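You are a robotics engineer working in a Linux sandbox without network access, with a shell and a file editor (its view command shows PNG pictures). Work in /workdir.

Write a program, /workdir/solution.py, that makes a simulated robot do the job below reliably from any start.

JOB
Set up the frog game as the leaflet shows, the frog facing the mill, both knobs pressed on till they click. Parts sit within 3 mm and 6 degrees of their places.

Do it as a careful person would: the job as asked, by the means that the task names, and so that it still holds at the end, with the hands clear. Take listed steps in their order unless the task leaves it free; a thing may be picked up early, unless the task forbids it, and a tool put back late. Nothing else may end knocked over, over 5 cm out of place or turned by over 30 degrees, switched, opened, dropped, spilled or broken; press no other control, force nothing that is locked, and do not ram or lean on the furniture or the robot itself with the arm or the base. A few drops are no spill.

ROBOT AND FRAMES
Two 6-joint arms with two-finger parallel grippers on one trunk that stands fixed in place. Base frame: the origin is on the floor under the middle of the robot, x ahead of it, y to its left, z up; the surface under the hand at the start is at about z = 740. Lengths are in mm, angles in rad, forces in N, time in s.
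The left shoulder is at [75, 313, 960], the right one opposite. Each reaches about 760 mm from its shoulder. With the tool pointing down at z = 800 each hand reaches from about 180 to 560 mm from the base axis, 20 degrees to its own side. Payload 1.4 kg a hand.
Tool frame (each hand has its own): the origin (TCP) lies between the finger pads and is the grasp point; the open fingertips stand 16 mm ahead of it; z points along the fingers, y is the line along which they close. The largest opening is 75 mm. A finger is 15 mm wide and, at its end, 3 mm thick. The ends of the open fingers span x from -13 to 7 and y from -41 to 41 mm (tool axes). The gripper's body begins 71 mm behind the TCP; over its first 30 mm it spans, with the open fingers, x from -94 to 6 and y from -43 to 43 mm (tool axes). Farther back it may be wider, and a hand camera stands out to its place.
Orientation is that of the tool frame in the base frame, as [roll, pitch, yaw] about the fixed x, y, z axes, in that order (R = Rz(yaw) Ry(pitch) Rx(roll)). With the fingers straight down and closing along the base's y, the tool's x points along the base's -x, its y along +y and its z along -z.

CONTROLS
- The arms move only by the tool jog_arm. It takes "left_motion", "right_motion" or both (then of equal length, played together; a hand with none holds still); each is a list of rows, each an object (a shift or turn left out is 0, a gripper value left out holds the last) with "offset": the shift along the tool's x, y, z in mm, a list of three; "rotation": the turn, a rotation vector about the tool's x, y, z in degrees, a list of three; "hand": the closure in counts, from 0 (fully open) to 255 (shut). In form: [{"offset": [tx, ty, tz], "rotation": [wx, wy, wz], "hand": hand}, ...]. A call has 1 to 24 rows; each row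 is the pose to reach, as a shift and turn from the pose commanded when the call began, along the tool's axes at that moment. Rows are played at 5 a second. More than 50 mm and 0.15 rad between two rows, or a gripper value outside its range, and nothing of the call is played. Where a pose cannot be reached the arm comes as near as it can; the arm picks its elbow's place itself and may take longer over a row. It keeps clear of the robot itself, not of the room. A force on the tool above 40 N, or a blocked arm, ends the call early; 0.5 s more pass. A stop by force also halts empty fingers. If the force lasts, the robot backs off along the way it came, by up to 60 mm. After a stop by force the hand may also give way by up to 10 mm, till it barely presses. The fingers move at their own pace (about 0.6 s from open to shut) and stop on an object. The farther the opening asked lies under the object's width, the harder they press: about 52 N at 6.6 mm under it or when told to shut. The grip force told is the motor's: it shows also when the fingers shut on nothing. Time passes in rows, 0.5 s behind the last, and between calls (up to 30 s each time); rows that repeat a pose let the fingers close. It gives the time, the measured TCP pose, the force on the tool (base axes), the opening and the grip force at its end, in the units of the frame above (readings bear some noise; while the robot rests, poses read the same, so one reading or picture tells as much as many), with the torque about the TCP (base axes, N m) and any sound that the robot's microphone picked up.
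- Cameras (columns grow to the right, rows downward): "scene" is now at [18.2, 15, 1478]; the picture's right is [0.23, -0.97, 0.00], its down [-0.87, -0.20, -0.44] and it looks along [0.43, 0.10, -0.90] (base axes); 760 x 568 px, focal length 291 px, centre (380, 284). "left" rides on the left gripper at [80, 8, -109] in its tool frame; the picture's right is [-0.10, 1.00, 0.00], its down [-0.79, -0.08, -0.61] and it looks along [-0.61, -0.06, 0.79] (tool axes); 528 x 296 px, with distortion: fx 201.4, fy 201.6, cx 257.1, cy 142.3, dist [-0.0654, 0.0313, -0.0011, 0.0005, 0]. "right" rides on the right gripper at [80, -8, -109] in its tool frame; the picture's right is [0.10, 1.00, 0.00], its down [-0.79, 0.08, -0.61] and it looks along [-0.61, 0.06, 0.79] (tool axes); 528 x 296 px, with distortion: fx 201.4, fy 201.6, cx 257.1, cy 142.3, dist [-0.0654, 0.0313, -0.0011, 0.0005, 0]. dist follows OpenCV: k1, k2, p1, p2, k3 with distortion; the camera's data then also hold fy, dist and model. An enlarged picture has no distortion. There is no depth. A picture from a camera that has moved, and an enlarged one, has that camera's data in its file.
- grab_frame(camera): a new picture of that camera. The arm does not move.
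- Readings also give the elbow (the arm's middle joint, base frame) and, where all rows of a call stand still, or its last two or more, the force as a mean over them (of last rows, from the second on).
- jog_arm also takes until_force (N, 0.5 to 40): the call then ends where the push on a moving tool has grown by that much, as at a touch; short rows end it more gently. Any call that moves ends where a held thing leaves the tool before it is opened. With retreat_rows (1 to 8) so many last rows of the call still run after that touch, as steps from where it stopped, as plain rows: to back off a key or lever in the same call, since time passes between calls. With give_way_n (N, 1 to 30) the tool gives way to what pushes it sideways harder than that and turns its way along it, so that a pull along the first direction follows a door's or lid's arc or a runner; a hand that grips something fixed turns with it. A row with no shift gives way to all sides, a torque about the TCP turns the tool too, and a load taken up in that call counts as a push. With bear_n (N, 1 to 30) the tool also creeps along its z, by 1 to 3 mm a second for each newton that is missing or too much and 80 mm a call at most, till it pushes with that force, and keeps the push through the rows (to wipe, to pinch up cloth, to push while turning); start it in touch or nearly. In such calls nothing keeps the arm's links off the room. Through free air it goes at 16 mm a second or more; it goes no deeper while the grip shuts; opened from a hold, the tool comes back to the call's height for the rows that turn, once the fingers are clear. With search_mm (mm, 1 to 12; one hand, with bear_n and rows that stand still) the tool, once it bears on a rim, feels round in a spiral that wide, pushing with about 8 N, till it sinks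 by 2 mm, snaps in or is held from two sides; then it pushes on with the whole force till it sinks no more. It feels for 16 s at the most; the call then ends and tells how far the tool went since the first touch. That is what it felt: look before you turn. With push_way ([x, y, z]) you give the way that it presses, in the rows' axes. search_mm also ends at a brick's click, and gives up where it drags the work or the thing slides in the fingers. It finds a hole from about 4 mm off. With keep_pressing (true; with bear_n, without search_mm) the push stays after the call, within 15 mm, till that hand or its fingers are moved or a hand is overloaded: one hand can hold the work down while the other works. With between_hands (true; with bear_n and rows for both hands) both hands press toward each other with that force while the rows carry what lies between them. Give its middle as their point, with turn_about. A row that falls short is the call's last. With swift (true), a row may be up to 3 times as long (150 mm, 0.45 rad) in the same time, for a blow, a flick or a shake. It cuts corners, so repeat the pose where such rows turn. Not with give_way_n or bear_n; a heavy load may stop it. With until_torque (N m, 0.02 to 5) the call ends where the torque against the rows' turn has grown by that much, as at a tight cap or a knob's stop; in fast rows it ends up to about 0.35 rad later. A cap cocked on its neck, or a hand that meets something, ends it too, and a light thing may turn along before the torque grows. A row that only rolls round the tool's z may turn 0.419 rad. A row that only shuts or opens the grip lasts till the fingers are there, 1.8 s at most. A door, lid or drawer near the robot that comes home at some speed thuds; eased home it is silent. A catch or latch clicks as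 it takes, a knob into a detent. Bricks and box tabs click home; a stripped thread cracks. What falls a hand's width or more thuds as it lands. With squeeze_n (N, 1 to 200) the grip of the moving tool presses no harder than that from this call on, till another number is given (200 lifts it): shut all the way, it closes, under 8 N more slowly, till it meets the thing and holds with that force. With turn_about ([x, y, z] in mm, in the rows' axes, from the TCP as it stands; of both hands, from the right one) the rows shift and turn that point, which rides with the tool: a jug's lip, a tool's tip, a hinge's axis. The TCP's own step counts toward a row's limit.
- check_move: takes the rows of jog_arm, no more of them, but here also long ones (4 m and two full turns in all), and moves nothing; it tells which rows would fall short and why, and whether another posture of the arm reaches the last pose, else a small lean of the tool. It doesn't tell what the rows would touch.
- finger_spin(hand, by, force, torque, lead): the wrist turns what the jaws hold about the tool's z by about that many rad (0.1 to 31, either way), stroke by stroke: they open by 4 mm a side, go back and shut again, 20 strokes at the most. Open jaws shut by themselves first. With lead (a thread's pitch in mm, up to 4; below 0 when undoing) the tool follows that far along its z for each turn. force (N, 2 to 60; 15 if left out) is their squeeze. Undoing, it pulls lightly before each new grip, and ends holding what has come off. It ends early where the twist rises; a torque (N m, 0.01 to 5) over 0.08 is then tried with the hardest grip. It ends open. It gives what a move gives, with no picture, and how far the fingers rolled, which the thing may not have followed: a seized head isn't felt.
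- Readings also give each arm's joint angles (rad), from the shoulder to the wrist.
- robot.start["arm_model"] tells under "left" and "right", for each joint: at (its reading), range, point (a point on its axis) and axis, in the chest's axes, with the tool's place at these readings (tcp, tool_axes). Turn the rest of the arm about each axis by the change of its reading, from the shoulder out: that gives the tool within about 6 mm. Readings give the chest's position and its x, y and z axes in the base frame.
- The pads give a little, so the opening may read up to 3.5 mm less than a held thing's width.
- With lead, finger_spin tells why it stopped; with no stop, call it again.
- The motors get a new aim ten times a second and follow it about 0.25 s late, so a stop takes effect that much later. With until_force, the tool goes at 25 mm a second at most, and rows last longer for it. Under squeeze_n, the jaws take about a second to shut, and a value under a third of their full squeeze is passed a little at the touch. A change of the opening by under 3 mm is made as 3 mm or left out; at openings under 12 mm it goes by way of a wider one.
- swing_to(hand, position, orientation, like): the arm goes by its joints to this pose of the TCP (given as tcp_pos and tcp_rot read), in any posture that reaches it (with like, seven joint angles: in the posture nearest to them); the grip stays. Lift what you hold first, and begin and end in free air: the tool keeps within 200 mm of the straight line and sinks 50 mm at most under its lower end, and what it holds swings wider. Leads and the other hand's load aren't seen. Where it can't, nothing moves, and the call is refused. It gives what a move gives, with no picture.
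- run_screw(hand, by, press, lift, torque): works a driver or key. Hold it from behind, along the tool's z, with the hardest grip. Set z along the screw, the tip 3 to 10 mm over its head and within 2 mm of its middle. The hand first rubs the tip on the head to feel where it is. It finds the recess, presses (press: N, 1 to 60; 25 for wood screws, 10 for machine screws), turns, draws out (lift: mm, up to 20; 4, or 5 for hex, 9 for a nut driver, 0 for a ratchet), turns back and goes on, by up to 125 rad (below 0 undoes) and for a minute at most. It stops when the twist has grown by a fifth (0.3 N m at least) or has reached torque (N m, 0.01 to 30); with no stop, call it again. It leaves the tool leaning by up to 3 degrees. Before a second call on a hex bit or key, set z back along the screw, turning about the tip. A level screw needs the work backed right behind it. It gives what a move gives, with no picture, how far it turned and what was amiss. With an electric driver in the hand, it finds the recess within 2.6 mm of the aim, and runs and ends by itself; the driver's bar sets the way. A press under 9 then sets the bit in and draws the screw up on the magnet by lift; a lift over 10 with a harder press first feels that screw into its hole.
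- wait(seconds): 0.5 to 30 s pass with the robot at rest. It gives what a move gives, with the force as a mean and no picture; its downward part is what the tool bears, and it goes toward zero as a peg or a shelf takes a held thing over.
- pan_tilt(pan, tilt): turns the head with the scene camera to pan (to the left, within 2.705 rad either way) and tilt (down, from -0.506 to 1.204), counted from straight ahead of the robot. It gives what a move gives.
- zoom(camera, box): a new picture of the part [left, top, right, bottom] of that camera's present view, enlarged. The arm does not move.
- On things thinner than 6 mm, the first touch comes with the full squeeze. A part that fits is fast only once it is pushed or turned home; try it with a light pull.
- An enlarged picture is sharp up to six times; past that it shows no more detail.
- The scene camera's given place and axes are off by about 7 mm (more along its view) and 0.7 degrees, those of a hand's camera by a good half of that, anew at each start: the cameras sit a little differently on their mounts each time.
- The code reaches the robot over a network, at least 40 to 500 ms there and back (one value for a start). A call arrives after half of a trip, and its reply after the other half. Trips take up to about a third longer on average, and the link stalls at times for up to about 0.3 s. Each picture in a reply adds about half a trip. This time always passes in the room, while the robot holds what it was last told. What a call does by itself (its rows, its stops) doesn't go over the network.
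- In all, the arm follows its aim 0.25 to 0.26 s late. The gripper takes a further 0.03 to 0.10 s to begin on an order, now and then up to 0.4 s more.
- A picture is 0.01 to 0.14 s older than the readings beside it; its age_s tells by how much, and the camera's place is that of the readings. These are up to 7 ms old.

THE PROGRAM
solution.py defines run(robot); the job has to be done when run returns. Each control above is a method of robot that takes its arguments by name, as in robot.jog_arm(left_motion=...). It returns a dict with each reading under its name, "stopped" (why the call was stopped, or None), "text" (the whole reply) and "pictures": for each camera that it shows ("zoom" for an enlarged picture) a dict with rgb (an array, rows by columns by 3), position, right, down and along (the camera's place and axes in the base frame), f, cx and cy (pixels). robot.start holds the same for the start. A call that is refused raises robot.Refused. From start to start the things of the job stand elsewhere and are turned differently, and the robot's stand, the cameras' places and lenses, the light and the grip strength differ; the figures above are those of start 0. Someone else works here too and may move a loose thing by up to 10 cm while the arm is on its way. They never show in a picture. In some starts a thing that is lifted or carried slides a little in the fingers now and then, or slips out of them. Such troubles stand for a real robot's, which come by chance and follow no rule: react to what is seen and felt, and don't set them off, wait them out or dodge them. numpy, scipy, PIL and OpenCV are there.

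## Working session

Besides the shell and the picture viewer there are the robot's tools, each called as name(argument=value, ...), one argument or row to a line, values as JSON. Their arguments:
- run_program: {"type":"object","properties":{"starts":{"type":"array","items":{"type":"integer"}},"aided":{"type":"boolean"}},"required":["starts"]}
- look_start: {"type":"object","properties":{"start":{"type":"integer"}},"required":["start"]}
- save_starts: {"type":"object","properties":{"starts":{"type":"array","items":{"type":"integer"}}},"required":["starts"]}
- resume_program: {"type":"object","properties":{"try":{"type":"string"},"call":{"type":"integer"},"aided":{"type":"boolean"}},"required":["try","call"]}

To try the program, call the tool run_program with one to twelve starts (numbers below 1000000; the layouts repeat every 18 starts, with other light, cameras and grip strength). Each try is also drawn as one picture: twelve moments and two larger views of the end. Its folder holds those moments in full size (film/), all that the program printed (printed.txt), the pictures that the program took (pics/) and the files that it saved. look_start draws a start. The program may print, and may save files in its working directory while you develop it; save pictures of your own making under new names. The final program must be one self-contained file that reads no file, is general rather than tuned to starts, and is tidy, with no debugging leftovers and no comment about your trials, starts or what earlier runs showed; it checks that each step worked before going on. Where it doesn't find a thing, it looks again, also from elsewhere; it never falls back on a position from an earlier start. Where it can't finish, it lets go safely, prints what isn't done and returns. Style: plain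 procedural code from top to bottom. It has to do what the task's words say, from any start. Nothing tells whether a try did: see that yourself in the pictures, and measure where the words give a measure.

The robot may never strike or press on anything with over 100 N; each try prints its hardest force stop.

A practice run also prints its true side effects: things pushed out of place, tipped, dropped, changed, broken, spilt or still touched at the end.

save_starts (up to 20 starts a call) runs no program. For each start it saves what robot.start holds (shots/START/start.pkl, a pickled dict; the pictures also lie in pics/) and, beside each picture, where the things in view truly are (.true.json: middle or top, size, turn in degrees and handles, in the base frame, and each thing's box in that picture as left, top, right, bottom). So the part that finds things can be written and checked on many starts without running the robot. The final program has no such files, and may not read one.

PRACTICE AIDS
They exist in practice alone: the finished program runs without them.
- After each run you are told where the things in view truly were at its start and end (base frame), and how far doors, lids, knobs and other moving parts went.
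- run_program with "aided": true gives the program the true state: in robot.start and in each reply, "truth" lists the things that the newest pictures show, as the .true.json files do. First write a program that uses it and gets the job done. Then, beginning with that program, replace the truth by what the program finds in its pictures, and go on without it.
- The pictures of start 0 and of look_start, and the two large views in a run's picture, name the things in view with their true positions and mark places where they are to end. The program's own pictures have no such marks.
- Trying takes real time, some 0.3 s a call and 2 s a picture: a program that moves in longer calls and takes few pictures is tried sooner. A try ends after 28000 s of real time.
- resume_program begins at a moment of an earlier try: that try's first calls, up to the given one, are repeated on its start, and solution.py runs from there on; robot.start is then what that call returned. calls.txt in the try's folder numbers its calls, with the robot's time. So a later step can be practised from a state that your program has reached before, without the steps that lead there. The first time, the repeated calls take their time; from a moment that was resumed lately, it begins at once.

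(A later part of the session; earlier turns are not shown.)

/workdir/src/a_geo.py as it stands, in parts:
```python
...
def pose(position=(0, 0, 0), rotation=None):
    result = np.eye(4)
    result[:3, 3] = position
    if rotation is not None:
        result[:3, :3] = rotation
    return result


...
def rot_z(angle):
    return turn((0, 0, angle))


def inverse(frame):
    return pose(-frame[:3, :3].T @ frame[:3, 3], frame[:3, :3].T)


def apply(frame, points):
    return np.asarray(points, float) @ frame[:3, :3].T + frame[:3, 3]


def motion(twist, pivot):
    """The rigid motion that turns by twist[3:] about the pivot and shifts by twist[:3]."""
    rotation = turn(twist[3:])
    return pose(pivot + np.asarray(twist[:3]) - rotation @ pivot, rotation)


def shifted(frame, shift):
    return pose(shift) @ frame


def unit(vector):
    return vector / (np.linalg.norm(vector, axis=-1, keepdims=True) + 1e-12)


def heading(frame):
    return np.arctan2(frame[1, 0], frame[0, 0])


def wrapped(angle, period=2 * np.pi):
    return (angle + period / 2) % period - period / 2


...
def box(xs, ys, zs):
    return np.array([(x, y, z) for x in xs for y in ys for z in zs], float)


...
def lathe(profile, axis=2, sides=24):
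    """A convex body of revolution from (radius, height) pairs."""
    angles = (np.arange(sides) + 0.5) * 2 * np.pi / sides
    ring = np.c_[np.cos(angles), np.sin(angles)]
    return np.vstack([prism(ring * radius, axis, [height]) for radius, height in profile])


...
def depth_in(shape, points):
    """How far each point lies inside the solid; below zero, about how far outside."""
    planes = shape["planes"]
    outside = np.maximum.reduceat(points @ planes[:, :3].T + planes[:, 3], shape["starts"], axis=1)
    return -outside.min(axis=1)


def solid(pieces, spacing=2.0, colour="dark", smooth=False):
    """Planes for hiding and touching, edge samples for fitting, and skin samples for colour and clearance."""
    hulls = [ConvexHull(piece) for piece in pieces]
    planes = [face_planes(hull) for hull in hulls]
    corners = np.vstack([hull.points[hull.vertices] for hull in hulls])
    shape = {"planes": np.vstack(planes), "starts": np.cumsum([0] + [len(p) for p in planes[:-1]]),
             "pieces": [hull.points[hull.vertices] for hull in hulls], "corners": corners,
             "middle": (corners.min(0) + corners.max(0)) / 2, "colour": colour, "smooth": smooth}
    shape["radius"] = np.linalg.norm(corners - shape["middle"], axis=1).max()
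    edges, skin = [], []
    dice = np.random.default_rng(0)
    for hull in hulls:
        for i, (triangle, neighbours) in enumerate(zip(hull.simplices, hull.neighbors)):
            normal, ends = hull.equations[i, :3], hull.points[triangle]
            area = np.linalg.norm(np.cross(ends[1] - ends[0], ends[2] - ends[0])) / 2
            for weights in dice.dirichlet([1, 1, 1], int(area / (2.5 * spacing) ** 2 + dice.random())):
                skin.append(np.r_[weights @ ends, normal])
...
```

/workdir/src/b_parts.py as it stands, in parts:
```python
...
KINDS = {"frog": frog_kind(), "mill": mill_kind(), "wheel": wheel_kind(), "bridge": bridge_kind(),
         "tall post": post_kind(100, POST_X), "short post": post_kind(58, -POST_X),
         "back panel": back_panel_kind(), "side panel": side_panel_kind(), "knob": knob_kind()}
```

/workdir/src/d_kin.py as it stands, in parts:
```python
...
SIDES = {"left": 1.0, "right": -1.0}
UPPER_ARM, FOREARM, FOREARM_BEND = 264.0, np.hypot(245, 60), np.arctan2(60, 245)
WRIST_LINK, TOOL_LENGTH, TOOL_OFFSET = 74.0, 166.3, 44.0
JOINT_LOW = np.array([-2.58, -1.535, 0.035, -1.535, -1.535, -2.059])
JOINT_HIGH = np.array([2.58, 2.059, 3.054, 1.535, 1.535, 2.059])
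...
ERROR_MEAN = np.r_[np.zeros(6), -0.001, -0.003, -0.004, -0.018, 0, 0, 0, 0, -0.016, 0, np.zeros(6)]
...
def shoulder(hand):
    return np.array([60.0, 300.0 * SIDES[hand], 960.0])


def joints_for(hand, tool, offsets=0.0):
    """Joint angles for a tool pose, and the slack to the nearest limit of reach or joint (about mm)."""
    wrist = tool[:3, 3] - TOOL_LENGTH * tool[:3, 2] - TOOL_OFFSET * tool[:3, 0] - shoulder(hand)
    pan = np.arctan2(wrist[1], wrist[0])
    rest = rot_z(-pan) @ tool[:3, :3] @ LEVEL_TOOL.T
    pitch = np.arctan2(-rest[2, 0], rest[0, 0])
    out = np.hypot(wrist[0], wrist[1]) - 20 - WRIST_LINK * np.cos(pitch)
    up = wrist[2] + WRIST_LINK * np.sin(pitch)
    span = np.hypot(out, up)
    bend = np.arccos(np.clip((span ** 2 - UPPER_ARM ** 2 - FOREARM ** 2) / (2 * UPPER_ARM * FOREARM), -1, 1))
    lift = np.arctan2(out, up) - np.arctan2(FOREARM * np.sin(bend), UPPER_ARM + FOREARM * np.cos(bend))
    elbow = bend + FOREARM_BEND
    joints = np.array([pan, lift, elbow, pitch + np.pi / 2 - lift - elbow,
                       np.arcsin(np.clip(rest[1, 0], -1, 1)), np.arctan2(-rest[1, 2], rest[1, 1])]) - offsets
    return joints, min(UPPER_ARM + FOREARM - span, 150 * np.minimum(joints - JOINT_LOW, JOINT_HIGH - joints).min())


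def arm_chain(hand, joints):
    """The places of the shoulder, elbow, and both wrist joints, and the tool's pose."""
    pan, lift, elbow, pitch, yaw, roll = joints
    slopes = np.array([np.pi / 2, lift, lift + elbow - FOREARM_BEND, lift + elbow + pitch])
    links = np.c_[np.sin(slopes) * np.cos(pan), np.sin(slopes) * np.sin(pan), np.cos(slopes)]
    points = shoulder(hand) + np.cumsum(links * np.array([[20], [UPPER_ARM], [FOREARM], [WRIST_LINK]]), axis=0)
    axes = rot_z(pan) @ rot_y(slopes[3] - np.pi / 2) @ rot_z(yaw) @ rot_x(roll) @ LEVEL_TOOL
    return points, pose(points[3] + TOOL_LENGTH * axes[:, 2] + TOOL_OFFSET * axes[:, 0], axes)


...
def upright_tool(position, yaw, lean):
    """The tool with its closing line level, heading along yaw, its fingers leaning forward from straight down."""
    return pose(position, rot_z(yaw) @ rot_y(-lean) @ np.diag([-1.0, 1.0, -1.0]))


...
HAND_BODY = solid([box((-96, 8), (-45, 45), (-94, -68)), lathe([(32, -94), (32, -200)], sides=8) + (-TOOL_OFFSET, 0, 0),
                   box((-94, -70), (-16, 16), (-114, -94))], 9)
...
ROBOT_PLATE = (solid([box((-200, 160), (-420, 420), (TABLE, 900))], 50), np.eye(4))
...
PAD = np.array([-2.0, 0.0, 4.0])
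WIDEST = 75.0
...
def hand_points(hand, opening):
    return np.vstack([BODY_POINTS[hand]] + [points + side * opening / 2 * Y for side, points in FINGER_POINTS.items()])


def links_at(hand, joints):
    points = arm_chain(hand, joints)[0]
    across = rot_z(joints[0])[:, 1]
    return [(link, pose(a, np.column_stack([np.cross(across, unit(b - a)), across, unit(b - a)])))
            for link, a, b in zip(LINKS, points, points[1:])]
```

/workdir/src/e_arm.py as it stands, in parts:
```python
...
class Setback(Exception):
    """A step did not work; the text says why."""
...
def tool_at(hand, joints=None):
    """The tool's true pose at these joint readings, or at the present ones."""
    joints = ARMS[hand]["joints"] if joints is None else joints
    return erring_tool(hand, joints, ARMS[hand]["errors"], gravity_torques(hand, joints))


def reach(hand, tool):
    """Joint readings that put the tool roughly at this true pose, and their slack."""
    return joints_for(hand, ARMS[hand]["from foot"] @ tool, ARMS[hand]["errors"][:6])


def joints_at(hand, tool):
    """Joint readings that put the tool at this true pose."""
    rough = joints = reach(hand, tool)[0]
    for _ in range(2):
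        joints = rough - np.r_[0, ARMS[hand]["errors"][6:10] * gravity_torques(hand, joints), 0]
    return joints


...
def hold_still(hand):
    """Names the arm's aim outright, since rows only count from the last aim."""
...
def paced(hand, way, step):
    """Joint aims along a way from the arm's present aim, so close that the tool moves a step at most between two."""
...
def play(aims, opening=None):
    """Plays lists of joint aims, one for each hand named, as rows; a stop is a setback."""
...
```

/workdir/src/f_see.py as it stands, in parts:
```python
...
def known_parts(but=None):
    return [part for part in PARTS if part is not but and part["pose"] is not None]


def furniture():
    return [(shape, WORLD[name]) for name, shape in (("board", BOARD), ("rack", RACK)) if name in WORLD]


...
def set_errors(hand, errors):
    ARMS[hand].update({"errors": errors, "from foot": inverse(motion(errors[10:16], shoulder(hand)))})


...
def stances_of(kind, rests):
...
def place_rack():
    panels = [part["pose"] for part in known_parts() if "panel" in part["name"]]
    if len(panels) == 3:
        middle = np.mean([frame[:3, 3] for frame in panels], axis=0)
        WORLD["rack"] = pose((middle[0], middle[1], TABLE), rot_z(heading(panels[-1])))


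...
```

```bash
cd /workdir; python - <<'E'
s=open('src/d_kin.py').read()
a=s.index('def joints_for'); b=s.index('def arm_chain')
s=s[:a]+'''def joints_for(hand, tool, offsets=0.0):
    """Joint angles for one tool pose or many, and the slack to the nearest limit of reach or joint (about mm)."""
    x, y, z = np.moveaxis(tool[..., :3, 3] - TOOL_LENGTH * tool[..., :3, 2] - TOOL_OFFSET * tool[..., :3, 0] - shoulder(hand), -1, 0)
    pan = np.arctan2(y, x)
    ahead = np.cos(pan) * tool[..., 0, 2] + np.sin(pan) * tool[..., 1, 2]
    across = np.cos(pan)[..., None] * tool[..., 1, :3] - np.sin(pan)[..., None] * tool[..., 0, :3]
    pitch = np.arctan2(-tool[..., 2, 2], ahead)
    out, up = np.hypot(x, y) - 20 - WRIST_LINK * np.cos(pitch), z + WRIST_LINK * np.sin(pitch)
    span = np.hypot(out, up)
    bend = np.arccos(np.clip((span ** 2 - UPPER_ARM ** 2 - FOREARM ** 2) / (2 * UPPER_ARM * FOREARM), -1, 1))
    lift = np.arctan2(out, up) - np.arctan2(FOREARM * np.sin(bend), UPPER_ARM + FOREARM * np.cos(bend))
    elbow = bend + FOREARM_BEND
    joints = np.stack([pan, lift, elbow, pitch + np.pi / 2 - lift - elbow, np.arcsin(np.clip(across[..., 2], -1, 1)),
                       np.arctan2(across[..., 0], across[..., 1])], axis=-1) - offsets
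    return joints, np.minimum(UPPER_ARM + FOREARM - span, 150 * np.minimum(joints - JOINT_LOW, JOINT_HIGH - joints).min(axis=-1))


'''+s[b:]
open('src/d_kin.py','w').write(s)
s=open('src/a_geo.py').read()
s=s.replace('''    shape["radius"] = np.linalg''','''    shape["half"] = np.ptp(corners, axis=0) / 2
    shape["radius"] = np.linalg''')
open('src/a_geo.py','w').write(s)
E
cat > src/g_plan.py <<'E'

# ---------------------------------------------------------------- planning

def obstacles(but=None):
    return [(part["kind"]["hull"], part["pose"]) for part in known_parts(but)] + furniture() + [ROBOT_PLATE]


def clearance(points, bodies, enough=25.0, floor=TABLE):
    """About how far the points stay from the bodies and the table; more than enough is not told."""
    low, high = points.min(axis=0), points.max(axis=0)
    least = min(enough, low[2] - floor)
    for shape, frame in bodies:
        middle, half = apply(frame, shape["middle"]), np.abs(frame[:3, :3]) @ shape["half"] + max(least, 0)
        if (middle - half < high).all() and (middle + half > low).all():
            near = points[(np.abs(points - middle) < half).all(axis=1)]
            if len(near):
                least = min(least, -depth_in(shape, apply(inverse(frame), near)).max())
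    return least


def raised(hand, joints, rise):
    joints = joints_for(hand, shifted(arm_chain(hand, joints)[1], rise * Z))[0]
    return np.clip(joints, JOINT_LOW + [0.05, 0.05, 0.55, 0.05, 0.05, 0.05], JOINT_HIGH - 0.05)


def route(hand, goal):
    """Joint readings along a free way to the goal, for the hand and what it holds."""
    arm = ARMS[hand]
    points = hand_points(hand, arm["opening"])
    if arm["part"]:
        points = np.vstack([points, apply(arm["hold"], arm["part"]["kind"]["points"])])
    other = "left" if hand == "right" else "right"
    bodies = obstacles(arm["part"]) + links_at(other, ARMS[other]["joints"]) + [(HAND_BODY, tool_at(other))]
    start, ends = arm["joints"], [tool_at(hand), tool_at(hand, goal)]
    rooms = [clearance(apply(tool, points), bodies) for tool in ends]
    best = (-np.inf, None)
    for up, down in ((0, 0), (50, 0), (0, 50), (50, 50), (110, 0), (0, 110), (110, 110), (180, 180), (260, 260)):
        way = [raised(hand, start, up)] * (up > 0) + [raised(hand, goal, down)] * (down > 0) + [goal]
        worst = 0.0
        for a, b in zip([start] + way, way):
            for joints in np.linspace(a, b, 2 + int(np.abs(b - a) @ [30, 25, 20, 12, 10, 7]))[1:]:
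                if worst > best[0]:
                    tool = tool_at(hand, joints)
                    wanted = min(25, *(room + 0.15 * np.linalg.norm(tool[:3, 3] - end[:3, 3]) - 2 for room, end in zip(rooms, ends)))
                    worst = min(worst, clearance(apply(tool, points), bodies) / max(wanted, 1) - 1)
        best = max(best, (worst, way), key=lambda option: option[0])
        if worst == 0:
            break
    if best[0] < -0.7:
        raise Setback("the %s arm has no free way" % hand)
    return best[1]


def travel(hand, tool, opening=None):
    arm = ARMS[hand]
    arm["sag"] = np.zeros(6)
    play({hand: paced(hand, route(hand, joints_at(hand, tool)), 30 if arm["part"] else 40)}, opening)
    if np.linalg.norm(tool_at(hand)[:3, 3] - tool[:3, 3]) > 25:
        hold_still(hand)
        raise Setback("the %s arm fell short" % hand)


def park(hand):
    tool = upright_tool((250, 520 * SIDES[hand], 985), 0.3 * SIDES[hand], 0.1)
    if np.linalg.norm(tool_at(hand)[:3, 3] - tool[:3, 3]) > 40:
        travel(hand, tool)


def holds_of(kind):
    """All ways to hold a part of this kind: the tool's poses in its frame, the widths, and how much each is disliked."""
    if "holds" not in kind:
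        holds = [(upright_tool(point, np.arctan2(-line[0], line[1]) + flip, lean) @ pose(-PAD - shallow * Z), width, dislike + shallow / 6)
                 for point, line, width, dislike in kind["grips"] for flip in (0, np.pi) for shallow in (0, 7)
                 for lean in np.radians(np.arange(-130, 131, 6))]
        kind["holds"] = [np.array(column) for column in zip(*holds)]
    return kind["holds"]


def station(part, frame, rise, slack_needed):
    """A pose at which the part may be taken or left, with a cost for each hand, hold and twin from reach alone."""
    tools = (frame @ np.array(part["kind"]["twins"]))[None] @ holds_of(part["kind"])[0][:, None]
    lowest = np.array([[7, 0, 16, 1], [-3.5, 0, 16, 1], [105, 0, -119, 1], [90, 0, -104, 1], [-96, 0, -68, 1]])
    able = (tools[..., 2, 2] < -0.1) & (np.abs(tools[..., 2, 1]) < 0.5) & ((tools[..., 2, :] @ lowest.T).min(axis=-1) > TABLE + 2)
    costs = np.full((2,) + able.shape, np.inf)
    for side, hand in enumerate(SIDES):
        joints, slack = reach(hand, tools[able])
        slack = np.minimum(slack, reach(hand, pose(rise * Z) @ tools[able])[1])
        lean = np.arcsin(np.clip(-tools[able][:, 2, 0], -1, 1))
        cost = (np.maximum(45 - slack, 0) / 24) ** 2 + ((lean - 0.2) / 0.6) ** 2 + (joints[:, 4] / 1.2) ** 2 + (joints[:, 5] / 2.5) ** 2
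        costs[side][able] = np.where(slack > slack_needed, cost, np.inf)
    return {"frame": frame, "tools": tools, "costs": costs, "least": costs.min(axis=2), "exits": {}}


def way_out(hand, part, frame, tool, width):
    """The best way for the open hand to and from a hold: (cost, opening, the pose at that way's far end)."""
    bodies, own = obstacles(part), [(part["kind"]["hull"], frame)]
    best = (np.inf, None, None)
    for margin, dislike in ((20, 0.0), (11, 0.8)):
        opening = min(WIDEST, width + margin)
        points = hand_points(hand, opening)
        for upward, length in ((0.4, 75), (0.0, 75), (1.0, 60), (0.0, 40)):
            way = length * unit(upward * Z - (1 - upward) * tool[:3, 2])
            room = 12.0 if dislike + 15 / length < best[0] and reach(hand, shifted(tool, way))[1] > 4 else 0.0
            for share in (0, 0.15, 0.35, 0.6, 1):
                if room > 2:
                    moved = apply(shifted(tool, share * way), points)
                    room = min(room, clearance(moved, bodies, 12), 3 * clearance(moved, own, 4, 0))
            if room > 2:
                best = min(best, (dislike + 15 / length + ((12 - room) / 4) ** 2, opening, shifted(tool, way)), key=lambda option: option[0])
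    return best


def checked(part, place, side, hold):
    """Whether the cheapest twin's cost for this hand and hold already counts the room; if not, it does from now on."""
    twin = place["costs"][side, hold].argmin()
    if (side, hold, twin) in place["exits"]:
        return True
    found = way_out(list(SIDES)[side], part, place["frame"], place["tools"][hold, twin], holds_of(part["kind"])[1][hold])
    place["exits"][side, hold, twin] = found
    place["costs"][side, hold, twin] += found[0]
    place["least"][side, hold] = place["costs"][side, hold].min()
    return False


def cheapest(part, start, end):
    """The cost, hand and hold of the cheapest move between two stations, as far as is known."""
    totals = start["least"] + end["least"] + holds_of(part["kind"])[2]
    side, hold = np.unravel_index(totals.argmin(), totals.shape)
    return totals[side, hold], side, hold


def best_move(part, start, end, limit=np.inf):
    """The cheapest move between two stations that has room at both, or None if it would cost more than the limit."""
    while True:
        cost, side, hold = cheapest(part, start, end)
        if not cost < limit:
            return None
        if checked(part, start, side, hold) and checked(part, end, side, hold):
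            break
    result = {"cost": cost, "hand": list(SIDES)[side], "hold": holds_of(part["kind"])[0][hold], "width": holds_of(part["kind"])[1][hold]}
    for name, place in (("start", start), ("end", end)):
        twin = place["costs"][side, hold].argmin()
        _, opening, far = place["exits"][side, hold, twin]
        result[name] = {"frame": place["frame"] @ part["kind"]["twins"][twin], "opening": opening,
                        "exit": inverse(place["tools"][hold, twin]) @ far}
    return result


def free_spots(part, avoid=()):
    """A few spots on the table, apart from each other, with the most room for the part and a hand."""
    bodies = obstacles(part) + list(avoid)
    ring = lathe([(part["kind"]["hull"]["half"][:2].max(), z) for z in (5, 25)] + [(1, 15)], sides=10)
    options = []
    for spot in box(np.arange(260, 621, 30), np.arange(-510, 511, 30), [TABLE]):
        distance = min(np.linalg.norm((spot - shoulder(hand))[:2]) for hand in SIDES)
        room = clearance(ring + spot, bodies, 70, 0)
        if room > 18:
            options.append((room - abs(distance - 380) / 4 - np.linalg.norm(spot - part["pose"][:3, 3]) / 25, spot))
    spots = []
    for _, spot in sorted(options, key=lambda option: -option[0]):
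        if len(spots) < 5 and all(np.linalg.norm(spot - other) > 100 for other in spots):
            spots.append(spot)
    return spots


def table_stations(part, spots, rests):
    return [station(part, shifted(stance, spot), 30, 15) for spot in spots for stance in stances_of(part["kind"], rests)]


def plan_move(part, target, rise):
    """The part's next move: to its target, or, where no good hold serves both ends, to a free spot on the table."""
    start, end = station(part, part["pose"], 40, 5), station(part, target, rise, 14)
    direct = best_move(part, start, end)
    limit = direct["cost"] - 7 if direct else np.inf
    if limit > 3 and "panel" not in part["name"]:
        spots, rests, best = free_spots(part), part["kind"]["rests"], None
        stops = table_stations(part, spots, rests[:1])
        for bound, stop in sorted(((cheapest(part, start, s)[0] + cheapest(part, s, end)[0], s) for s in stops), key=lambda o: o[0]):
            first = best_move(part, start, stop, limit - cheapest(part, stop, end)[0]) if bound < limit else None
            second = first and best_move(part, stop, end, limit - first["cost"])
            if second:
                best, limit = first, first["cost"] + second["cost"]
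        if not best and not direct:
            useful = [stop for stop in stops if cheapest(part, stop, end)[0] < np.inf]
            for stop in table_stations(part, spots[:2], rests) if useful else []:
                onward = min(cheapest(part, stop, other)[0] for other in useful)
                first = best_move(part, start, stop, limit - onward) if onward < limit else None
                if first:
                    best, limit = first, first["cost"] + onward
        if best:
            return dict(best, final=False)
    if not direct:
        raise Setback("no hand can get at the %s" % part["name"])
    return dict(direct, final=True)
E
cd dev; cat > p0.py <<'E'
from lib import *
NAMES={'cast frog':'frog','mill frame':'mill','paddle wheel':'wheel','post knob':'knob'}
def truth_parts(things):
    out=[]
    for t in things:
        n=NAMES.get(t['name'],t['name'])
        if n not in KINDS: continue
        yaw=np.radians(t['yaw']+(0 if n=='side panel' else 90)); k=KINDS[n]
        F=pose((t['centre'][0],t['centre'][1],t['foot_top_z'][0]),rot_z(yaw))@k['rests'][0]
        if n=='frog': F=F@pose((5,0,0))
        out.append({'name':n,'kind':k,'pose':F,'place':None})
    return out
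def load(s):
    T=json.load(open(f'/workdir/shots/{s}/pics/000_scene.true.json'))['things']
    for c in ('left','right'):
        T+=[t for t in json.load(open(f'/workdir/shots/{s}/pics/000_{c}.true.json'))['things'] if all(t['centre']!=u['centre'] for u in T)]
    return truth_parts(T)
RISE={'back panel':100,'side panel':100}
if __name__=='__main__':
  bx=float(sys.argv[1]); by=float(sys.argv[2])
  for h in SIDES: set_errors(h,ERROR_MEAN)
  for s in map(int,sys.argv[3:]):
    PARTS[:]=load(s); WORLD.pop('rack',None); place_rack(); WORLD.setdefault('rack',pose((540,260,740))); WORLD['board']=pose((bx,by,774)); line=''; t0=time.time()
    for p in PARTS:
        if clearance(apply(p['pose'],p['kind']['points']),furniture()[:1],25,0)<12: p['pose']=shifted(p['pose'],free_spots(p)[0]-p['pose'][:3,3]*[1,1,0]-740*Z); line+='(moved %s) '%p['name']
    for n,k in KINDS.items():
        for i,place in enumerate(k['places']):
            c=[p for p in PARTS if p['name']==n and p['place'] is None]
            if not c: continue
            p=min(c,key=lambda p:p['pose'][0,3]); line+=n[:2]+n[-2:]*0+':'
            for _ in range(3):
                try: m=plan_move(p,WORLD['board']@place,RISE.get(n,35))
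                except Setback as e: line+='FAIL%s'%p['pose'][:2,3].round(); break
                T=m['start']['frame']@m['hold']; p['pose']=m['end']['frame']
                line+='%s%.0f/%.0f/w%.0f'%(m['hand'][0],m['cost'],np.degrees(np.arcsin(-T[2,0])),m['width'])
                if m['final']: break
                line+='>'
            p['pose']=WORLD['board']@place; p['place']=i; line+=' '
    print(s,'%.0fs'%(time.time()-t0),line,flush=True)
E
python p0.py 400 -15 0 1 2 3 4 5 6 7 8 > o1.txt 2>&1 & python p0.py 400 -15 9 10 11 12 13 14 15 16 17 > o2.txt 2>&1; wait; cat o1.txt o2.txt
```

```text
0 9s fr:r2/38/w39 mi:r1/20/w60 wh:r2/8/w27 br:r1/14/w18 br:r6/20/w64 ta:l8/56/w24 ta:l1/20/w24 sh:l1/20/w24 sh:l1/-4/w24 ba:l3/44/w6 si:l4/44/w6 si:l0/14/w6 kn:r5/44/w27 kn:r2/14/w27 
1 6s fr:r2/38/w39 mi:r1/8/w60 wh:r2/8/w27 br:r1/14/w18 br:r6/-22/w18 ta:l5/56/w24 ta:FAIL[740. 301.] sh:l1/20/w24 sh:l1/8/w24 ba:l3/44/w6 si:l4/44/w6 si:l0/14/w6 kn:r5/44/w27 kn:r2/14/w27 
2 9s fr:r2/32/w39 mi:r1/14/w60 wh:r2/8/w27 br:r1/14/w18 br:r7/26/w64 ta:l7/56/w24 sh:l1/20/w24 sh:l2/-10/w24 ba:l3/44/w6 si:l4/44/w6 si:l0/14/w6 kn:r5/44/w27 kn:r2/14/w27 
3 8s (moved wheel) fr:r2/32/w39 mi:r1/8/w60 wh:r2/8/w27 br:r1/14/w18 br:r7/26/w64 ta:l7/56/w24 ta:FAIL[766. 260.] sh:l1/20/w24 sh:l1/8/w24 ba:l3/44/w6 si:l4/44/w6 si:l0/14/w6 kn:r6/44/w27 kn:r2/14/w27 
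4 8s fr:r2/32/w39 mi:r1/8/w60 wh:r2/8/w27 br:r1/14/w18 br:r10/44/w64 ta:l5/56/w24 ta:l9/62/w24 sh:l1/26/w24 sh:l1/8/w24 ba:l3/44/w6 si:l4/44/w6 si:l0/14/w6 kn:r6/44/w27 kn:r2/14/w27 
5 9s fr:r3/38/w39 mi:r1/14/w60 wh:r2/8/w27 br:r1/14/w18 br:r6/20/w64 ta:l9/56/w24 ta:l3/50/w24 sh:l1/20/w24 sh:l1/8/w24 ba:l3/44/w6 si:l4/44/w6 si:l0/14/w6 kn:r6/44/w27 kn:r2/14/w27 
6 7s fr:r3/44/w39 mi:r1/8/w60 wh:r2/8/w27 br:r1/14/w18 br:r10/44/w64 ta:l6/56/w24 ta:l1/20/w24 sh:l1/20/w24 sh:l1/14/w24 ba:l3/44/w6 si:l4/44/w6 si:l0/14/w6 kn:r6/44/w27 kn:r2/14/w27 
7 10s fr:r2/26/w39 mi:r1/8/w60 wh:r2/8/w27 br:r6/20/w64 br:r12/56/w64 ta:l6/56/w24 ta:l1/26/w24 sh:l1/20/w24 sh:l1/8/w24 ba:l3/44/w6 si:l4/44/w6 si:l0/14/w6 kn:r5/44/w27 kn:r2/14/w27 
8 9s fr:r3/38/w39 mi:r1/20/w60 wh:r2/8/w27 br:r1/26/w18 br:r9/38/w64 ta:l11/68/w24 ta:l9/50/w24 sh:l1/20/w24 sh:l1/2/w24 ba:l3/44/w6 si:l4/44/w6 si:l0/14/w6 kn:r5/44/w27 kn:r2/14/w27 
9 9s (moved wheel) fr:r2/38/w39 mi:r1/14/w60 wh:r2/8/w27 br:r1/14/w18 br:r7/56/w18 ta:l5/56/w24 ta:l2/38/w24 sh:l1/20/w24 sh:l1/8/w24 ba:l3/44/w6 si:l4/44/w6 si:l0/14/w6 kn:r6/44/w27 kn:r2/14/w27 
10 7s fr:r3/38/w39 mi:r1/8/w60 wh:r2/8/w27 br:r1/14/w18 br:r3/38/w18 ta:l8/56/w24 ta:FAIL[729. 373.] sh:l1/20/w24 sh:l1/8/w24 ba:l3/44/w6 si:l4/44/w6 si:l0/14/w6 kn:r5/44/w27 kn:r2/14/w27 
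11 10s (moved wheel) fr:r2/32/w39 mi:r1/8/w60 wh:r2/8/w27 br:r6/20/w64 br:FAIL[ 750. -291.] ta:l11/56/w24 ta:l5/50/w24 sh:l2/32/w24 sh:l1/8/w24 ba:l3/44/w6 si:l4/44/w6 si:l0/14/w6 kn:l4/38/w27 kn:r2/14/w27 
12 10s fr:FAIL[ 770. -168.] mi:r2/32/w60 wh:r2/8/w27 br:r1/14/w18 br:r13/56/w64 ta:l6/56/w24 ta:l2/38/w24 sh:l1/20/w24 sh:l1/-4/w24 ba:l3/44/w6 si:l4/44/w6 si:l0/14/w6 kn:l5/44/w27 kn:r2/14/w27 
13 8s (moved wheel) fr:r2/32/w39 mi:r1/8/w60 wh:r2/8/w27 br:r1/14/w18 br:r13/56/w64 ta:l5/56/w24 ta:l2/32/w24 sh:l1/20/w24 sh:l1/14/w24 ba:l3/44/w6 si:l4/44/w6 si:l0/14/w6 kn:l6/44/w27 kn:r2/14/w27 
14 8s (moved wheel) fr:r2/32/w39 mi:r1/8/w60 wh:r2/8/w27 br:r1/14/w18 br:r8/32/w64 ta:l5/56/w24 ta:l3/44/w24 sh:l1/20/w24 sh:l1/14/w24 ba:l3/44/w6 si:l4/44/w6 si:l0/14/w6 kn:r6/44/w27 kn:r2/14/w27 
15 9s fr:r2/32/w39 mi:r1/8/w60 wh:r2/8/w27 br:r1/14/w18 br:r7/32/w64 ta:l5/56/w24 ta:l5/50/w24 sh:l3/-10/w24 sh:l1/2/w24 ba:l3/44/w6 si:l4/44/w6 si:l0/14/w6 kn:r5/44/w27 kn:r2/14/w27 
16 6s fr:r2/32/w39 mi:r1/8/w60 wh:r2/8/w27 br:r1/14/w18 br:r13/56/w64 ta:l6/56/w24 ta:l2/38/w24 sh:l1/20/w24 sh:l1/8/w24 ba:l3/44/w6 si:l4/44/w6 si:l0/14/w6 kn:r5/44/w27 kn:r2/14/w27 
17 7s fr:r2/32/w39 mi:r1/8/w60 wh:r2/8/w27 br:r1/20/w18 br:r7/56/w18 ta:l5/56/w24 ta:l3/50/w24 sh:l1/20/w24 sh:l1/26/w24 ba:l3/44/w6 si:l4/44/w6 si:l0/14/w6 kn:r5/44/w27 kn:r2/14/w27 
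```

```bash
cd /workdir/dev; cat > p1.py <<'E'
from p0 import *
for h in SIDES: set_errors(h,ERROR_MEAN)
for s,n,h in ((1,'tall post','left'),(3,'tall post','left'),(10,'tall post','left'),(11,'bridge','right'),(12,'frog','right'),(8,'tall post','left'),(13,'bridge','right'),(12,'bridge','right'),(4,'tall post','left')):
    PARTS[:]=load(s); WORLD['rack']=pose((540,260,740)); WORLD['board']=pose((400,-15,774))
    p=max([p for p in PARTS if p['name']==n],key=lambda p:p['pose'][0,3]); k=p['kind']
    PARTS[:]=[q for q in PARTS if q is p or list(KINDS).index(q['name'])>list(KINDS).index(n)]
    print(s,n,p['pose'][:2,3],round(np.degrees(heading(p['pose']))))
    H,W,Dl=holds_of(k)
    for mis in (-24,-16,-8,0,8,16,24):
        res=[]
        for tw in k['twins']:
            T=p['pose']@pose(rotation=rot_z(np.radians(mis)))@tw@H; sl=reach(h,T)[1]
            for i in np.flatnonzero((sl>2)&(T[:,2,2]<-.1)):
                pts=apply(T[i],hand_points(h,min(75,W[i]+20))); c=clearance(pts,obstacles(p)); 
                if c>-4 and clearance(pts,[(k['hull'],p['pose'])],4,0)>.7: res.append((min(c,sl[i]),c,sl[i],np.degrees(np.arcsin(-T[i,2,0])),W[i],*apply(H[i],PAD)))
        print('   ',mis,np.round(max(res)) if res else None)
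E
python p1.py
```

```text
1 tall post [740. 301.] -2
    -24 [22. 22. 33. 62. 24.  0.  0. 92.]
    -16 [25. 25. 30. 56. 24.  6. -0. 96.]
    -8 [ 9.  9. 15. 50. 24.  5. -0. 96.]
    0 [-2. -2. 17. 50. 24.  5. -0. 96.]
    8 [ 1.  1. 17. 50. 24. -5.  0. 96.]
    16 [13. 16. 13. 50. 24.  5. -0. 96.]
    24 [ 5. 15.  5. 50. 24.  5. -0. 96.]
3 tall post [766. 260.] 3
    -24 [-3. -3. 56. 80. 24. -7.  0. 81.]
    -16 [-2. -2.  9. 56. 24.  6. -0. 96.]
    -8 [ 5.  5. 14. 56. 24.  6. -0. 60.]
    0 [-2. -2.  6. 56. 24.  0.  0. 80.]
    8 [ 4.  4.  8. 56. 24. -6.  0. 60.]
    16 [-2. -2. 25. 68. 24.  0.  0. 92.]
    24 [-2. -2. 13. 68. 24.  0.  0. 56.]
10 tall post [729. 373.] 32
    -24 [25. 25. 46. 56. 24.  6. -0. 96.]
    -16 [10. 10. 71. 68. 24.  0.  0. 92.]
    -8 [-2. -2. 16. 50. 24.  5. -0. 96.]
    0 [-1. -1.  8. 50. 24.  5. -0. 96.]
    8 [ 5. 10.  5. 80. 24.  7. -0. 93.]
    16 [21. 25. 21. 74. 24.  7. -0. 94.]
    24 [25. 25. 42. 74. 24.  7. -0. 94.]
11 bridge [ 750. -291.] -38
    -24 [16. 16. 27. 62. 18. -0.  6. 50.]
    -16 [12. 16. 12. 62. 18. -0.  6. 50.]
    -8 [ 3. 12.  3. 62. 18. -0. 21. 46.]
    0 [-0. -0.  4. 62. 64. -6.  0. 34.]
    8 [ 5. 17.  5. 56. 64.  6. -0. 35.]
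    16 [17. 17. 17. 56. 64. -6.  0. 35.]
    24 [17. 17. 25. 56. 64.  6. -0. 35.]
12 frog [ 769.76 -167.55] -18
    -24 None
    -16 None
    -8 None
    0 [  2.  19.   2.  62.  38. -18.   0.  53.]
    8 [ 15.  19.  15.  62.  38. -18.   0.  53.]
    16 [ 19.  19.  23.  62.  38. -18.   0.  53.]
    24 None
8 tall post [727. 298.] 28
    -24 [ 7. 13.  7. 44. 24.  5. -0. 97.]
    -16 [19. 19. 27. 50. 24. -5.  0. 96.]
    -8 [18. 18. 20. 50. 24.  5. -0. 96.]
    0 [10. 16. 10. 50. 24.  5. -0. 96.]
    8 [ 9. 10.  9. 74. 24.  7. -0. 94.]
    16 [13. 13. 22. 68. 24.  6. -0. 95.]
    24 [17. 17. 24. 62. 24.  0.  0. 92.]
13 bridge [ 748. -389.] -26
    -24 None
    -16 [-0. -0.  9. 62. 64.  6. -0. 34.]
    -8 [ 8. 17.  8. 56. 64.  6. -0. 35.]
    0 [17. 17. 18. 56. 64.  6. -0. 35.]
    8 [17. 17. 24. 56. 64.  6. -0. 35.]
    16 [17. 17. 27. 56. 64.  6. -0. 35.]
    24 [17. 17. 26. 56. 64.  6. -0. 35.]
12 bridge [ 737. -260.] -28
    -24 [16. 16. 25. 62. 18. -0.  6. 50.]
    -16 [12. 12. 16. 62. 18. -0. 21. 46.]
    -8 [-0. -0. 15. 62. 64. -6.  0. 34.]
    0 [16. 17. 16. 56. 64. -6.  0. 35.]
    8 [17. 17. 28. 56. 64.  6. -0. 35.]
    16 [18. 21. 18. 50. 64.  5. -0. 35.]
    24 [21. 21. 22. 50. 64.  5. -0. 35.]
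4 tall post [774. 344.] 7
    -24 [25. 25. 25. 68. 24.  6. -0. 95.]
    -16 [23. 23. 27. 68. 24.  0.  0. 92.]
    -8 [22. 25. 22. 62. 24.  6. -0. 95.]
    0 [ 6.  6. 43. 74. 24.  0.  0. 92.]
    8 [-3. -3. 13. 62. 24.  0.  0. 80.]
    16 [ 0.  0. 12. 62. 24. -6.  0. 71.]
    24 [ 5.  5. 29. 80. 24.  0.  0. 92.]
```

```bash
cd /workdir; python - <<'E'
s=open('src/g_plan.py').read()
a=s.index('def holds_of'); b=s.index('def free_spots')
s=s[:a]+'''def holds_of(kind):
    """All ways to hold a part of this kind: the tool's poses in its frame, the widths, and how much each is disliked."""
    holds = [(upright_tool(point, np.arctan2(-line[0], line[1]) + flip, lean) @ pose(-PAD - shallow * Z), width, dislike + shallow / 6)
             for point, line, width, dislike in kind["grips"] for flip in (0, np.pi) for shallow in (0, 7)
             for lean in np.radians(np.arange(-130, 131, 6))]
    tools, widths, dislikes = map(np.array, zip(*holds))
    return {"tools": tools, "widths": widths, "dislikes": dislikes}


def station(part, holds, frame, rise, slack_needed, skews=(0,)):
    """A pose at which the part may be taken or left, with a cost for each hand, hold and twin from reach alone.

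    With skews (degrees) the fingers may also come askew and turn the part as they shut.
    """
    middle = apply(frame, part["kind"]["hull"]["middle"])
    frames = np.array([motion((0, 0, 0, 0, 0, np.radians(skew)), middle) @ frame @ twin for skew in skews for twin in part["kind"]["twins"]])
    tools = frames[None] @ holds["tools"][:, None]
    lowest = np.array([[7, 0, 16, 1], [-3.5, 0, 16, 1], [105, 0, -119, 1], [90, 0, -104, 1], [-96, 0, -68, 1]])
    able = (tools[..., 2, 2] < -0.1) & (np.abs(tools[..., 2, 1]) < 0.6) & ((tools[..., 2, :] @ lowest.T).min(axis=-1) > TABLE + 2)
    lean = np.arcsin(np.clip(-tools[able][:, 2, 0], -1, 1))
    askew = np.repeat(np.abs(skews), len(part["kind"]["twins"]))[np.nonzero(able)[1]]
    costs = np.full((2,) + able.shape, np.inf)
    for side, hand in enumerate(SIDES):
        joints, slack = reach(hand, tools[able])
        slack = np.minimum(slack, reach(hand, pose(rise * Z) @ tools[able])[1])
        cost = (np.maximum(45 - slack, 0) / 24) ** 2 + ((lean - 0.2) / 0.6) ** 2 + (joints[:, 4] / 1.2) ** 2 + (joints[:, 5] / 2.5) ** 2
        costs[side][able] = np.where(slack > slack_needed, cost + askew / 6 + (askew / 14) ** 2, np.inf)
    return {"part": part, "holds": holds, "frame": frame, "frames": frames, "costs": costs, "least": costs.min(axis=2),
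            "bodies": obstacles(part), "exits": {}}


def way_out(hand, place, tool, width):
    """The best way for the open hand to and from a hold at a station: (cost, opening, that way's shift)."""
    own = [(place["part"]["kind"]["hull"], place["frame"])]
    best = (np.inf, None, None)
    for margin, dislike in ((22, 0.0), (12, 0.8)):
        opening = min(WIDEST, width + margin)
        points = apply(tool, hand_points(hand, opening))
        at_hold = clearance(points, place["bodies"], 12)
        if at_hold < 2 or clearance(points, own, 4, 0) < 1:
            continue
        for upward, length in ((0.4, 75), (0.0, 75), (1.0, 60), (0.2, 40)):
            way, room = length * unit(upward * Z - (1 - upward) * tool[:3, 2]), at_hold
            if dislike + 15 / length + ((12 - room) / 4) ** 2 >= best[0] or reach(hand, shifted(tool, way))[1] < 4:
                continue
            for share in (0.15, 0.35, 0.6, 1):
                if room >= 2:
                    room = min(room, clearance(points + share * way, place["bodies"], 12))
                    room *= clearance(points + share * way, own, 4, 0) >= 1
            if room >= 2:
                best = min(best, (dislike + 15 / length + ((12 - room) / 4) ** 2, opening, way), key=lambda option: option[0])
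    return best


def checked(place, side, hold):
    """Whether the cheapest twin's cost for this hand and hold already counts the room; if not, it does from now on."""
    twin, holds = place["costs"][side, hold].argmin(), place["holds"]
    if (side, hold, twin) in place["exits"]:
        return True
    found = way_out(list(SIDES)[side], place, place["frames"][twin] @ holds["tools"][hold], holds["widths"][hold])
    place["exits"][side, hold, twin] = found
    place["costs"][side, hold, twin] += found[0]
    place["least"][side, hold] = place["costs"][side, hold].min()
    return False


def cheapest(places):
    """The cost, hand and hold that serve all these stations best, as far as is known."""
    totals = sum(place["least"] for place in places) + places[0]["holds"]["dislikes"]
    side, hold = np.unravel_index(totals.argmin(), totals.shape)
    return totals[side, hold], side, hold


def best_move(places, limit=np.inf):
    """The cheapest hand and hold with room at all these stations, or None if that would cost more than the limit."""
    while True:
        cost, side, hold = cheapest(places)
        if not cost < limit:
            return None
        if all(checked(place, side, hold) for place in places):
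            break
    holds, ends = places[0]["holds"], []
    for place in places:
        twin = place["costs"][side, hold].argmin()
        _, opening, way = place["exits"][side, hold, twin]
        ends.append({"frame": place["frames"][twin], "opening": opening, "exit": way})
    return {"cost": cost, "hand": list(SIDES)[side], "hold": holds["tools"][hold], "width": holds["widths"][hold], "ends": ends}


'''+s[b:]
a=s.index('def table_stations')
s=s[:a]+'''def table_stations(part, holds, spots, rests):
    return [station(part, holds, shifted(stance, spot), 30, 15) for spot in spots for stance in stances_of(part["kind"], rests)]


def pick_station(part, holds):
    round_or_racked = part["name"] == "knob" or "panel" in part["name"]
    return station(part, holds, part["pose"], 30, 5, (0,) if round_or_racked else np.arange(-25, 26, 5))


def plan_move(part, target, rise):
    """The part's next move: to its target, or, where no good hold serves both ends, to a free spot on the table."""
    holds = holds_of(part["kind"])
    start, end = pick_station(part, holds), station(part, holds, target, rise, 14)
    direct = best_move([start, end])
    limit = direct["cost"] - 4 if direct else np.inf
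    if limit > 2 and "panel" not in part["name"]:
        spots, rests, best = free_spots(part), part["kind"]["rests"], None
        stops = table_stations(part, holds, spots, rests[:1])
        for bound, stop in sorted(((cheapest([start, s])[0] + cheapest([s, end])[0], s) for s in stops), key=lambda option: option[0]):
            first = best_move([start, stop], limit - cheapest([stop, end])[0]) if bound < limit else None
            second = first and best_move([stop, end], limit - first["cost"])
            if second:
                best, limit = first, first["cost"] + second["cost"]
        if not best and not direct:
            useful = [stop for stop in stops if cheapest([stop, end])[0] < np.inf]
            for stop in table_stations(part, holds, spots[:2], rests) if useful else []:
                onward = min(cheapest([stop, other])[0] for other in useful)
                first = best_move([start, stop], limit - onward) if onward < limit else None
                if first:
                    best, limit = first, first["cost"] + onward
        if best:
            return dict(best, final=False)
    return direct and dict(direct, final=True)
'''
open('src/g_plan.py','w').write(s)
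s=open('dev/p0.py').read()
s=s.replace("""                try: m=plan_move(p,WORLD['board']@place,RISE.get(n,35))
                except Setback as e: line+='FAIL%s'%p['pose'][:2,3].round(); break
                T=m['start']['frame']@m['hold']; p['pose']=m['end']['frame']
                line+='%s%.0f/%.0f/w%.0f'%(m['hand'][0],m['cost'],np.degrees(np.arcsin(-T[2,0])),m['width'])""","""                m=plan_move(p,WORLD['board']@place,RISE.get(n,35))
                if not m: line+='FAIL%s'%p['pose'][:2,3].round(); break
                T=m['ends'][0]['frame']@m['hold']; sk=np.degrees(wrapped(heading(m['ends'][0]['frame'])-heading(p['pose']),2*np.pi/len(k['twins']))); p['pose']=m['ends'][1]['frame']
                line+='%s%.0f/%.0f'%(m['hand'][0],m['cost'],np.degrees(np.arcsin(-T[2,0])))+('w%.0f'%m['width'] if m['width']!=k['grips'][0][2] else '')+('s%.0f'%sk if abs(sk)>1 else '')""")
open('dev/p0.py','w').write(s)
E
cd dev; python p0.py 375 -15 0 1 2 3 4 5 6 7 8 > o1.txt 2>&1 & python p0.py 375 -15 9 10 11 12 13 14 15 16 17 > o2.txt 2>&1; wait; cat o1.txt o2.txt | cut -c1-200
```

```text
0 4s fr:r2/32 mi:r1/14 wh:r2/8 br:r1/8 br:r6/20w64 ta:l7/50 ta:l1/20 sh:l1/20 sh:l1/-4 ba:l2/32 si:l4/44 si:l0/14 kn:r5/38 kn:r2/8 
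1 3s fr:r2/32 mi:r1/8 wh:r2/8 br:r1/8 br:r5/32s-5 ta:l4/50 ta:l7/56s-10 sh:l1/20 sh:l1/8 ba:l2/32 si:l4/44 si:l0/14 kn:r5/38 kn:r2/14 
2 3s fr:r2/32 mi:r1/14 wh:r2/8 br:r1/14 br:r7/26w64 ta:l6/50 sh:l1/20 sh:l3/-10 ba:l2/32 si:l4/44 si:l0/14 kn:r4/38 kn:r2/8 
3 3s (moved wheel) fr:r2/32 mi:r1/8 wh:r2/8 br:r1/8 br:r6/38s-10 ta:l5/50 ta:l11/62s-10 sh:l1/20 sh:l1/2 ba:l2/32 si:l4/44 si:l0/14 kn:r5/38 kn:r2/8 
4 3s fr:r2/32 mi:r1/8 wh:r2/8 br:r1/8 br:r10/44w64 ta:l4/50 ta:l8/62s-5 sh:l1/26 sh:l1/8 ba:l2/32 si:l4/44 si:l0/14 kn:r5/38 kn:r2/8 
5 4s fr:r3/38 mi:r1/14 wh:r2/8 br:r1/8 br:r6/20w64 ta:l7/50s5 ta:l3/50 sh:l1/20 sh:l1/8 ba:l2/32 si:l4/44 si:l0/14 kn:r5/38 kn:r2/8 
6 3s fr:r3/44 mi:r1/8 wh:r2/8 br:r1/8 br:r10/44w64 ta:l5/50 ta:l1/20 sh:l1/20 sh:l1/14 ba:l2/32 si:l4/44 si:l0/14 kn:r5/38 kn:r2/14 
7 5s fr:r2/26 mi:r1/8 wh:r2/8 br:r6/32s10 br:r7/56w64>r1/8 ta:l5/50 ta:l1/26 sh:l1/20 sh:l1/8 ba:l2/32 si:l4/44 si:l0/14 kn:r5/38 kn:r2/8 
8 4s fr:r3/38 mi:r1/20 wh:r2/8 br:r1/26 br:r9/38w64 ta:l7/50s5 ta:l7/50s-5 sh:l1/20 sh:l1/-4 ba:l2/32 si:l4/44 si:l0/14 kn:r5/38 kn:r2/8 
9 3s (moved wheel) fr:r2/38 mi:r1/14 wh:r2/8 br:r1/14 br:r7/56s-5 ta:l4/50 ta:l2/38 sh:l1/20 sh:l1/8 ba:l2/32 si:l4/44 si:l0/14 kn:r5/38 kn:r2/8 
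10 4s fr:r3/38 mi:r1/8 wh:r2/8 br:r1/8 br:r3/38 ta:l6/50s-5 ta:l10/56s-20 sh:l1/20 sh:l1/8 ba:l2/32 si:l4/44 si:l0/14 kn:r5/38 kn:r2/8 
11 4s (moved wheel) fr:r2/32 mi:r1/8 wh:r2/8 br:r6/20w64 br:r12/62s-10 ta:l9/50 ta:l5/50 sh:l2/32 sh:l1/8 ba:l2/32 si:l4/44 si:l0/14 kn:l4/38 kn:r2/8 
12 4s fr:r13/62w38s5 mi:r5/26 wh:r2/8 br:r1/8 br:r13/56s-20 ta:l5/50 ta:l2/38 sh:l1/20 sh:l1/-4 ba:l2/32 si:l4/44 si:l0/14 kn:r5/38 kn:r2/8 
13 3s (moved wheel) fr:r2/32 mi:r1/8 wh:r2/8 br:r1/14 br:r9/56w64>r1/8 ta:l4/50 ta:l2/32 sh:l1/20 sh:l1/14 ba:l2/32 si:l4/44 si:l0/14 kn:r5/38 kn:r2/8 
14 3s (moved wheel) fr:r2/32 mi:r1/8 wh:r2/8 br:r1/8 br:r8/32w64 ta:l4/50 ta:l3/44 sh:l1/20 sh:l1/14 ba:l2/32 si:l4/44 si:l0/14 kn:r5/38 kn:r2/8 
15 3s fr:r2/32 mi:r1/8 wh:r2/8 br:r1/14 br:r8/26w64 ta:l4/50 ta:l5/50 sh:l3/-4 sh:l1/2 ba:l2/32 si:l4/44 si:l0/14 kn:r5/38 kn:r2/8 
16 3s fr:r2/32 mi:r1/8 wh:r2/8 br:r1/14 br:r9/56w64>r1/8 ta:l5/50 ta:l2/38 sh:l1/20 sh:l1/8 ba:l2/32 si:l4/44 si:l0/14 kn:r5/38 kn:r2/14 
17 3s fr:r2/32 mi:r1/8 wh:r2/8 br:r1/20 br:r6/50s-5 ta:l4/50 ta:l3/44 sh:l1/20 sh:l1/26 ba:l2/32 si:l4/44 si:l0/14 kn:r5/38 kn:r2/8 
```

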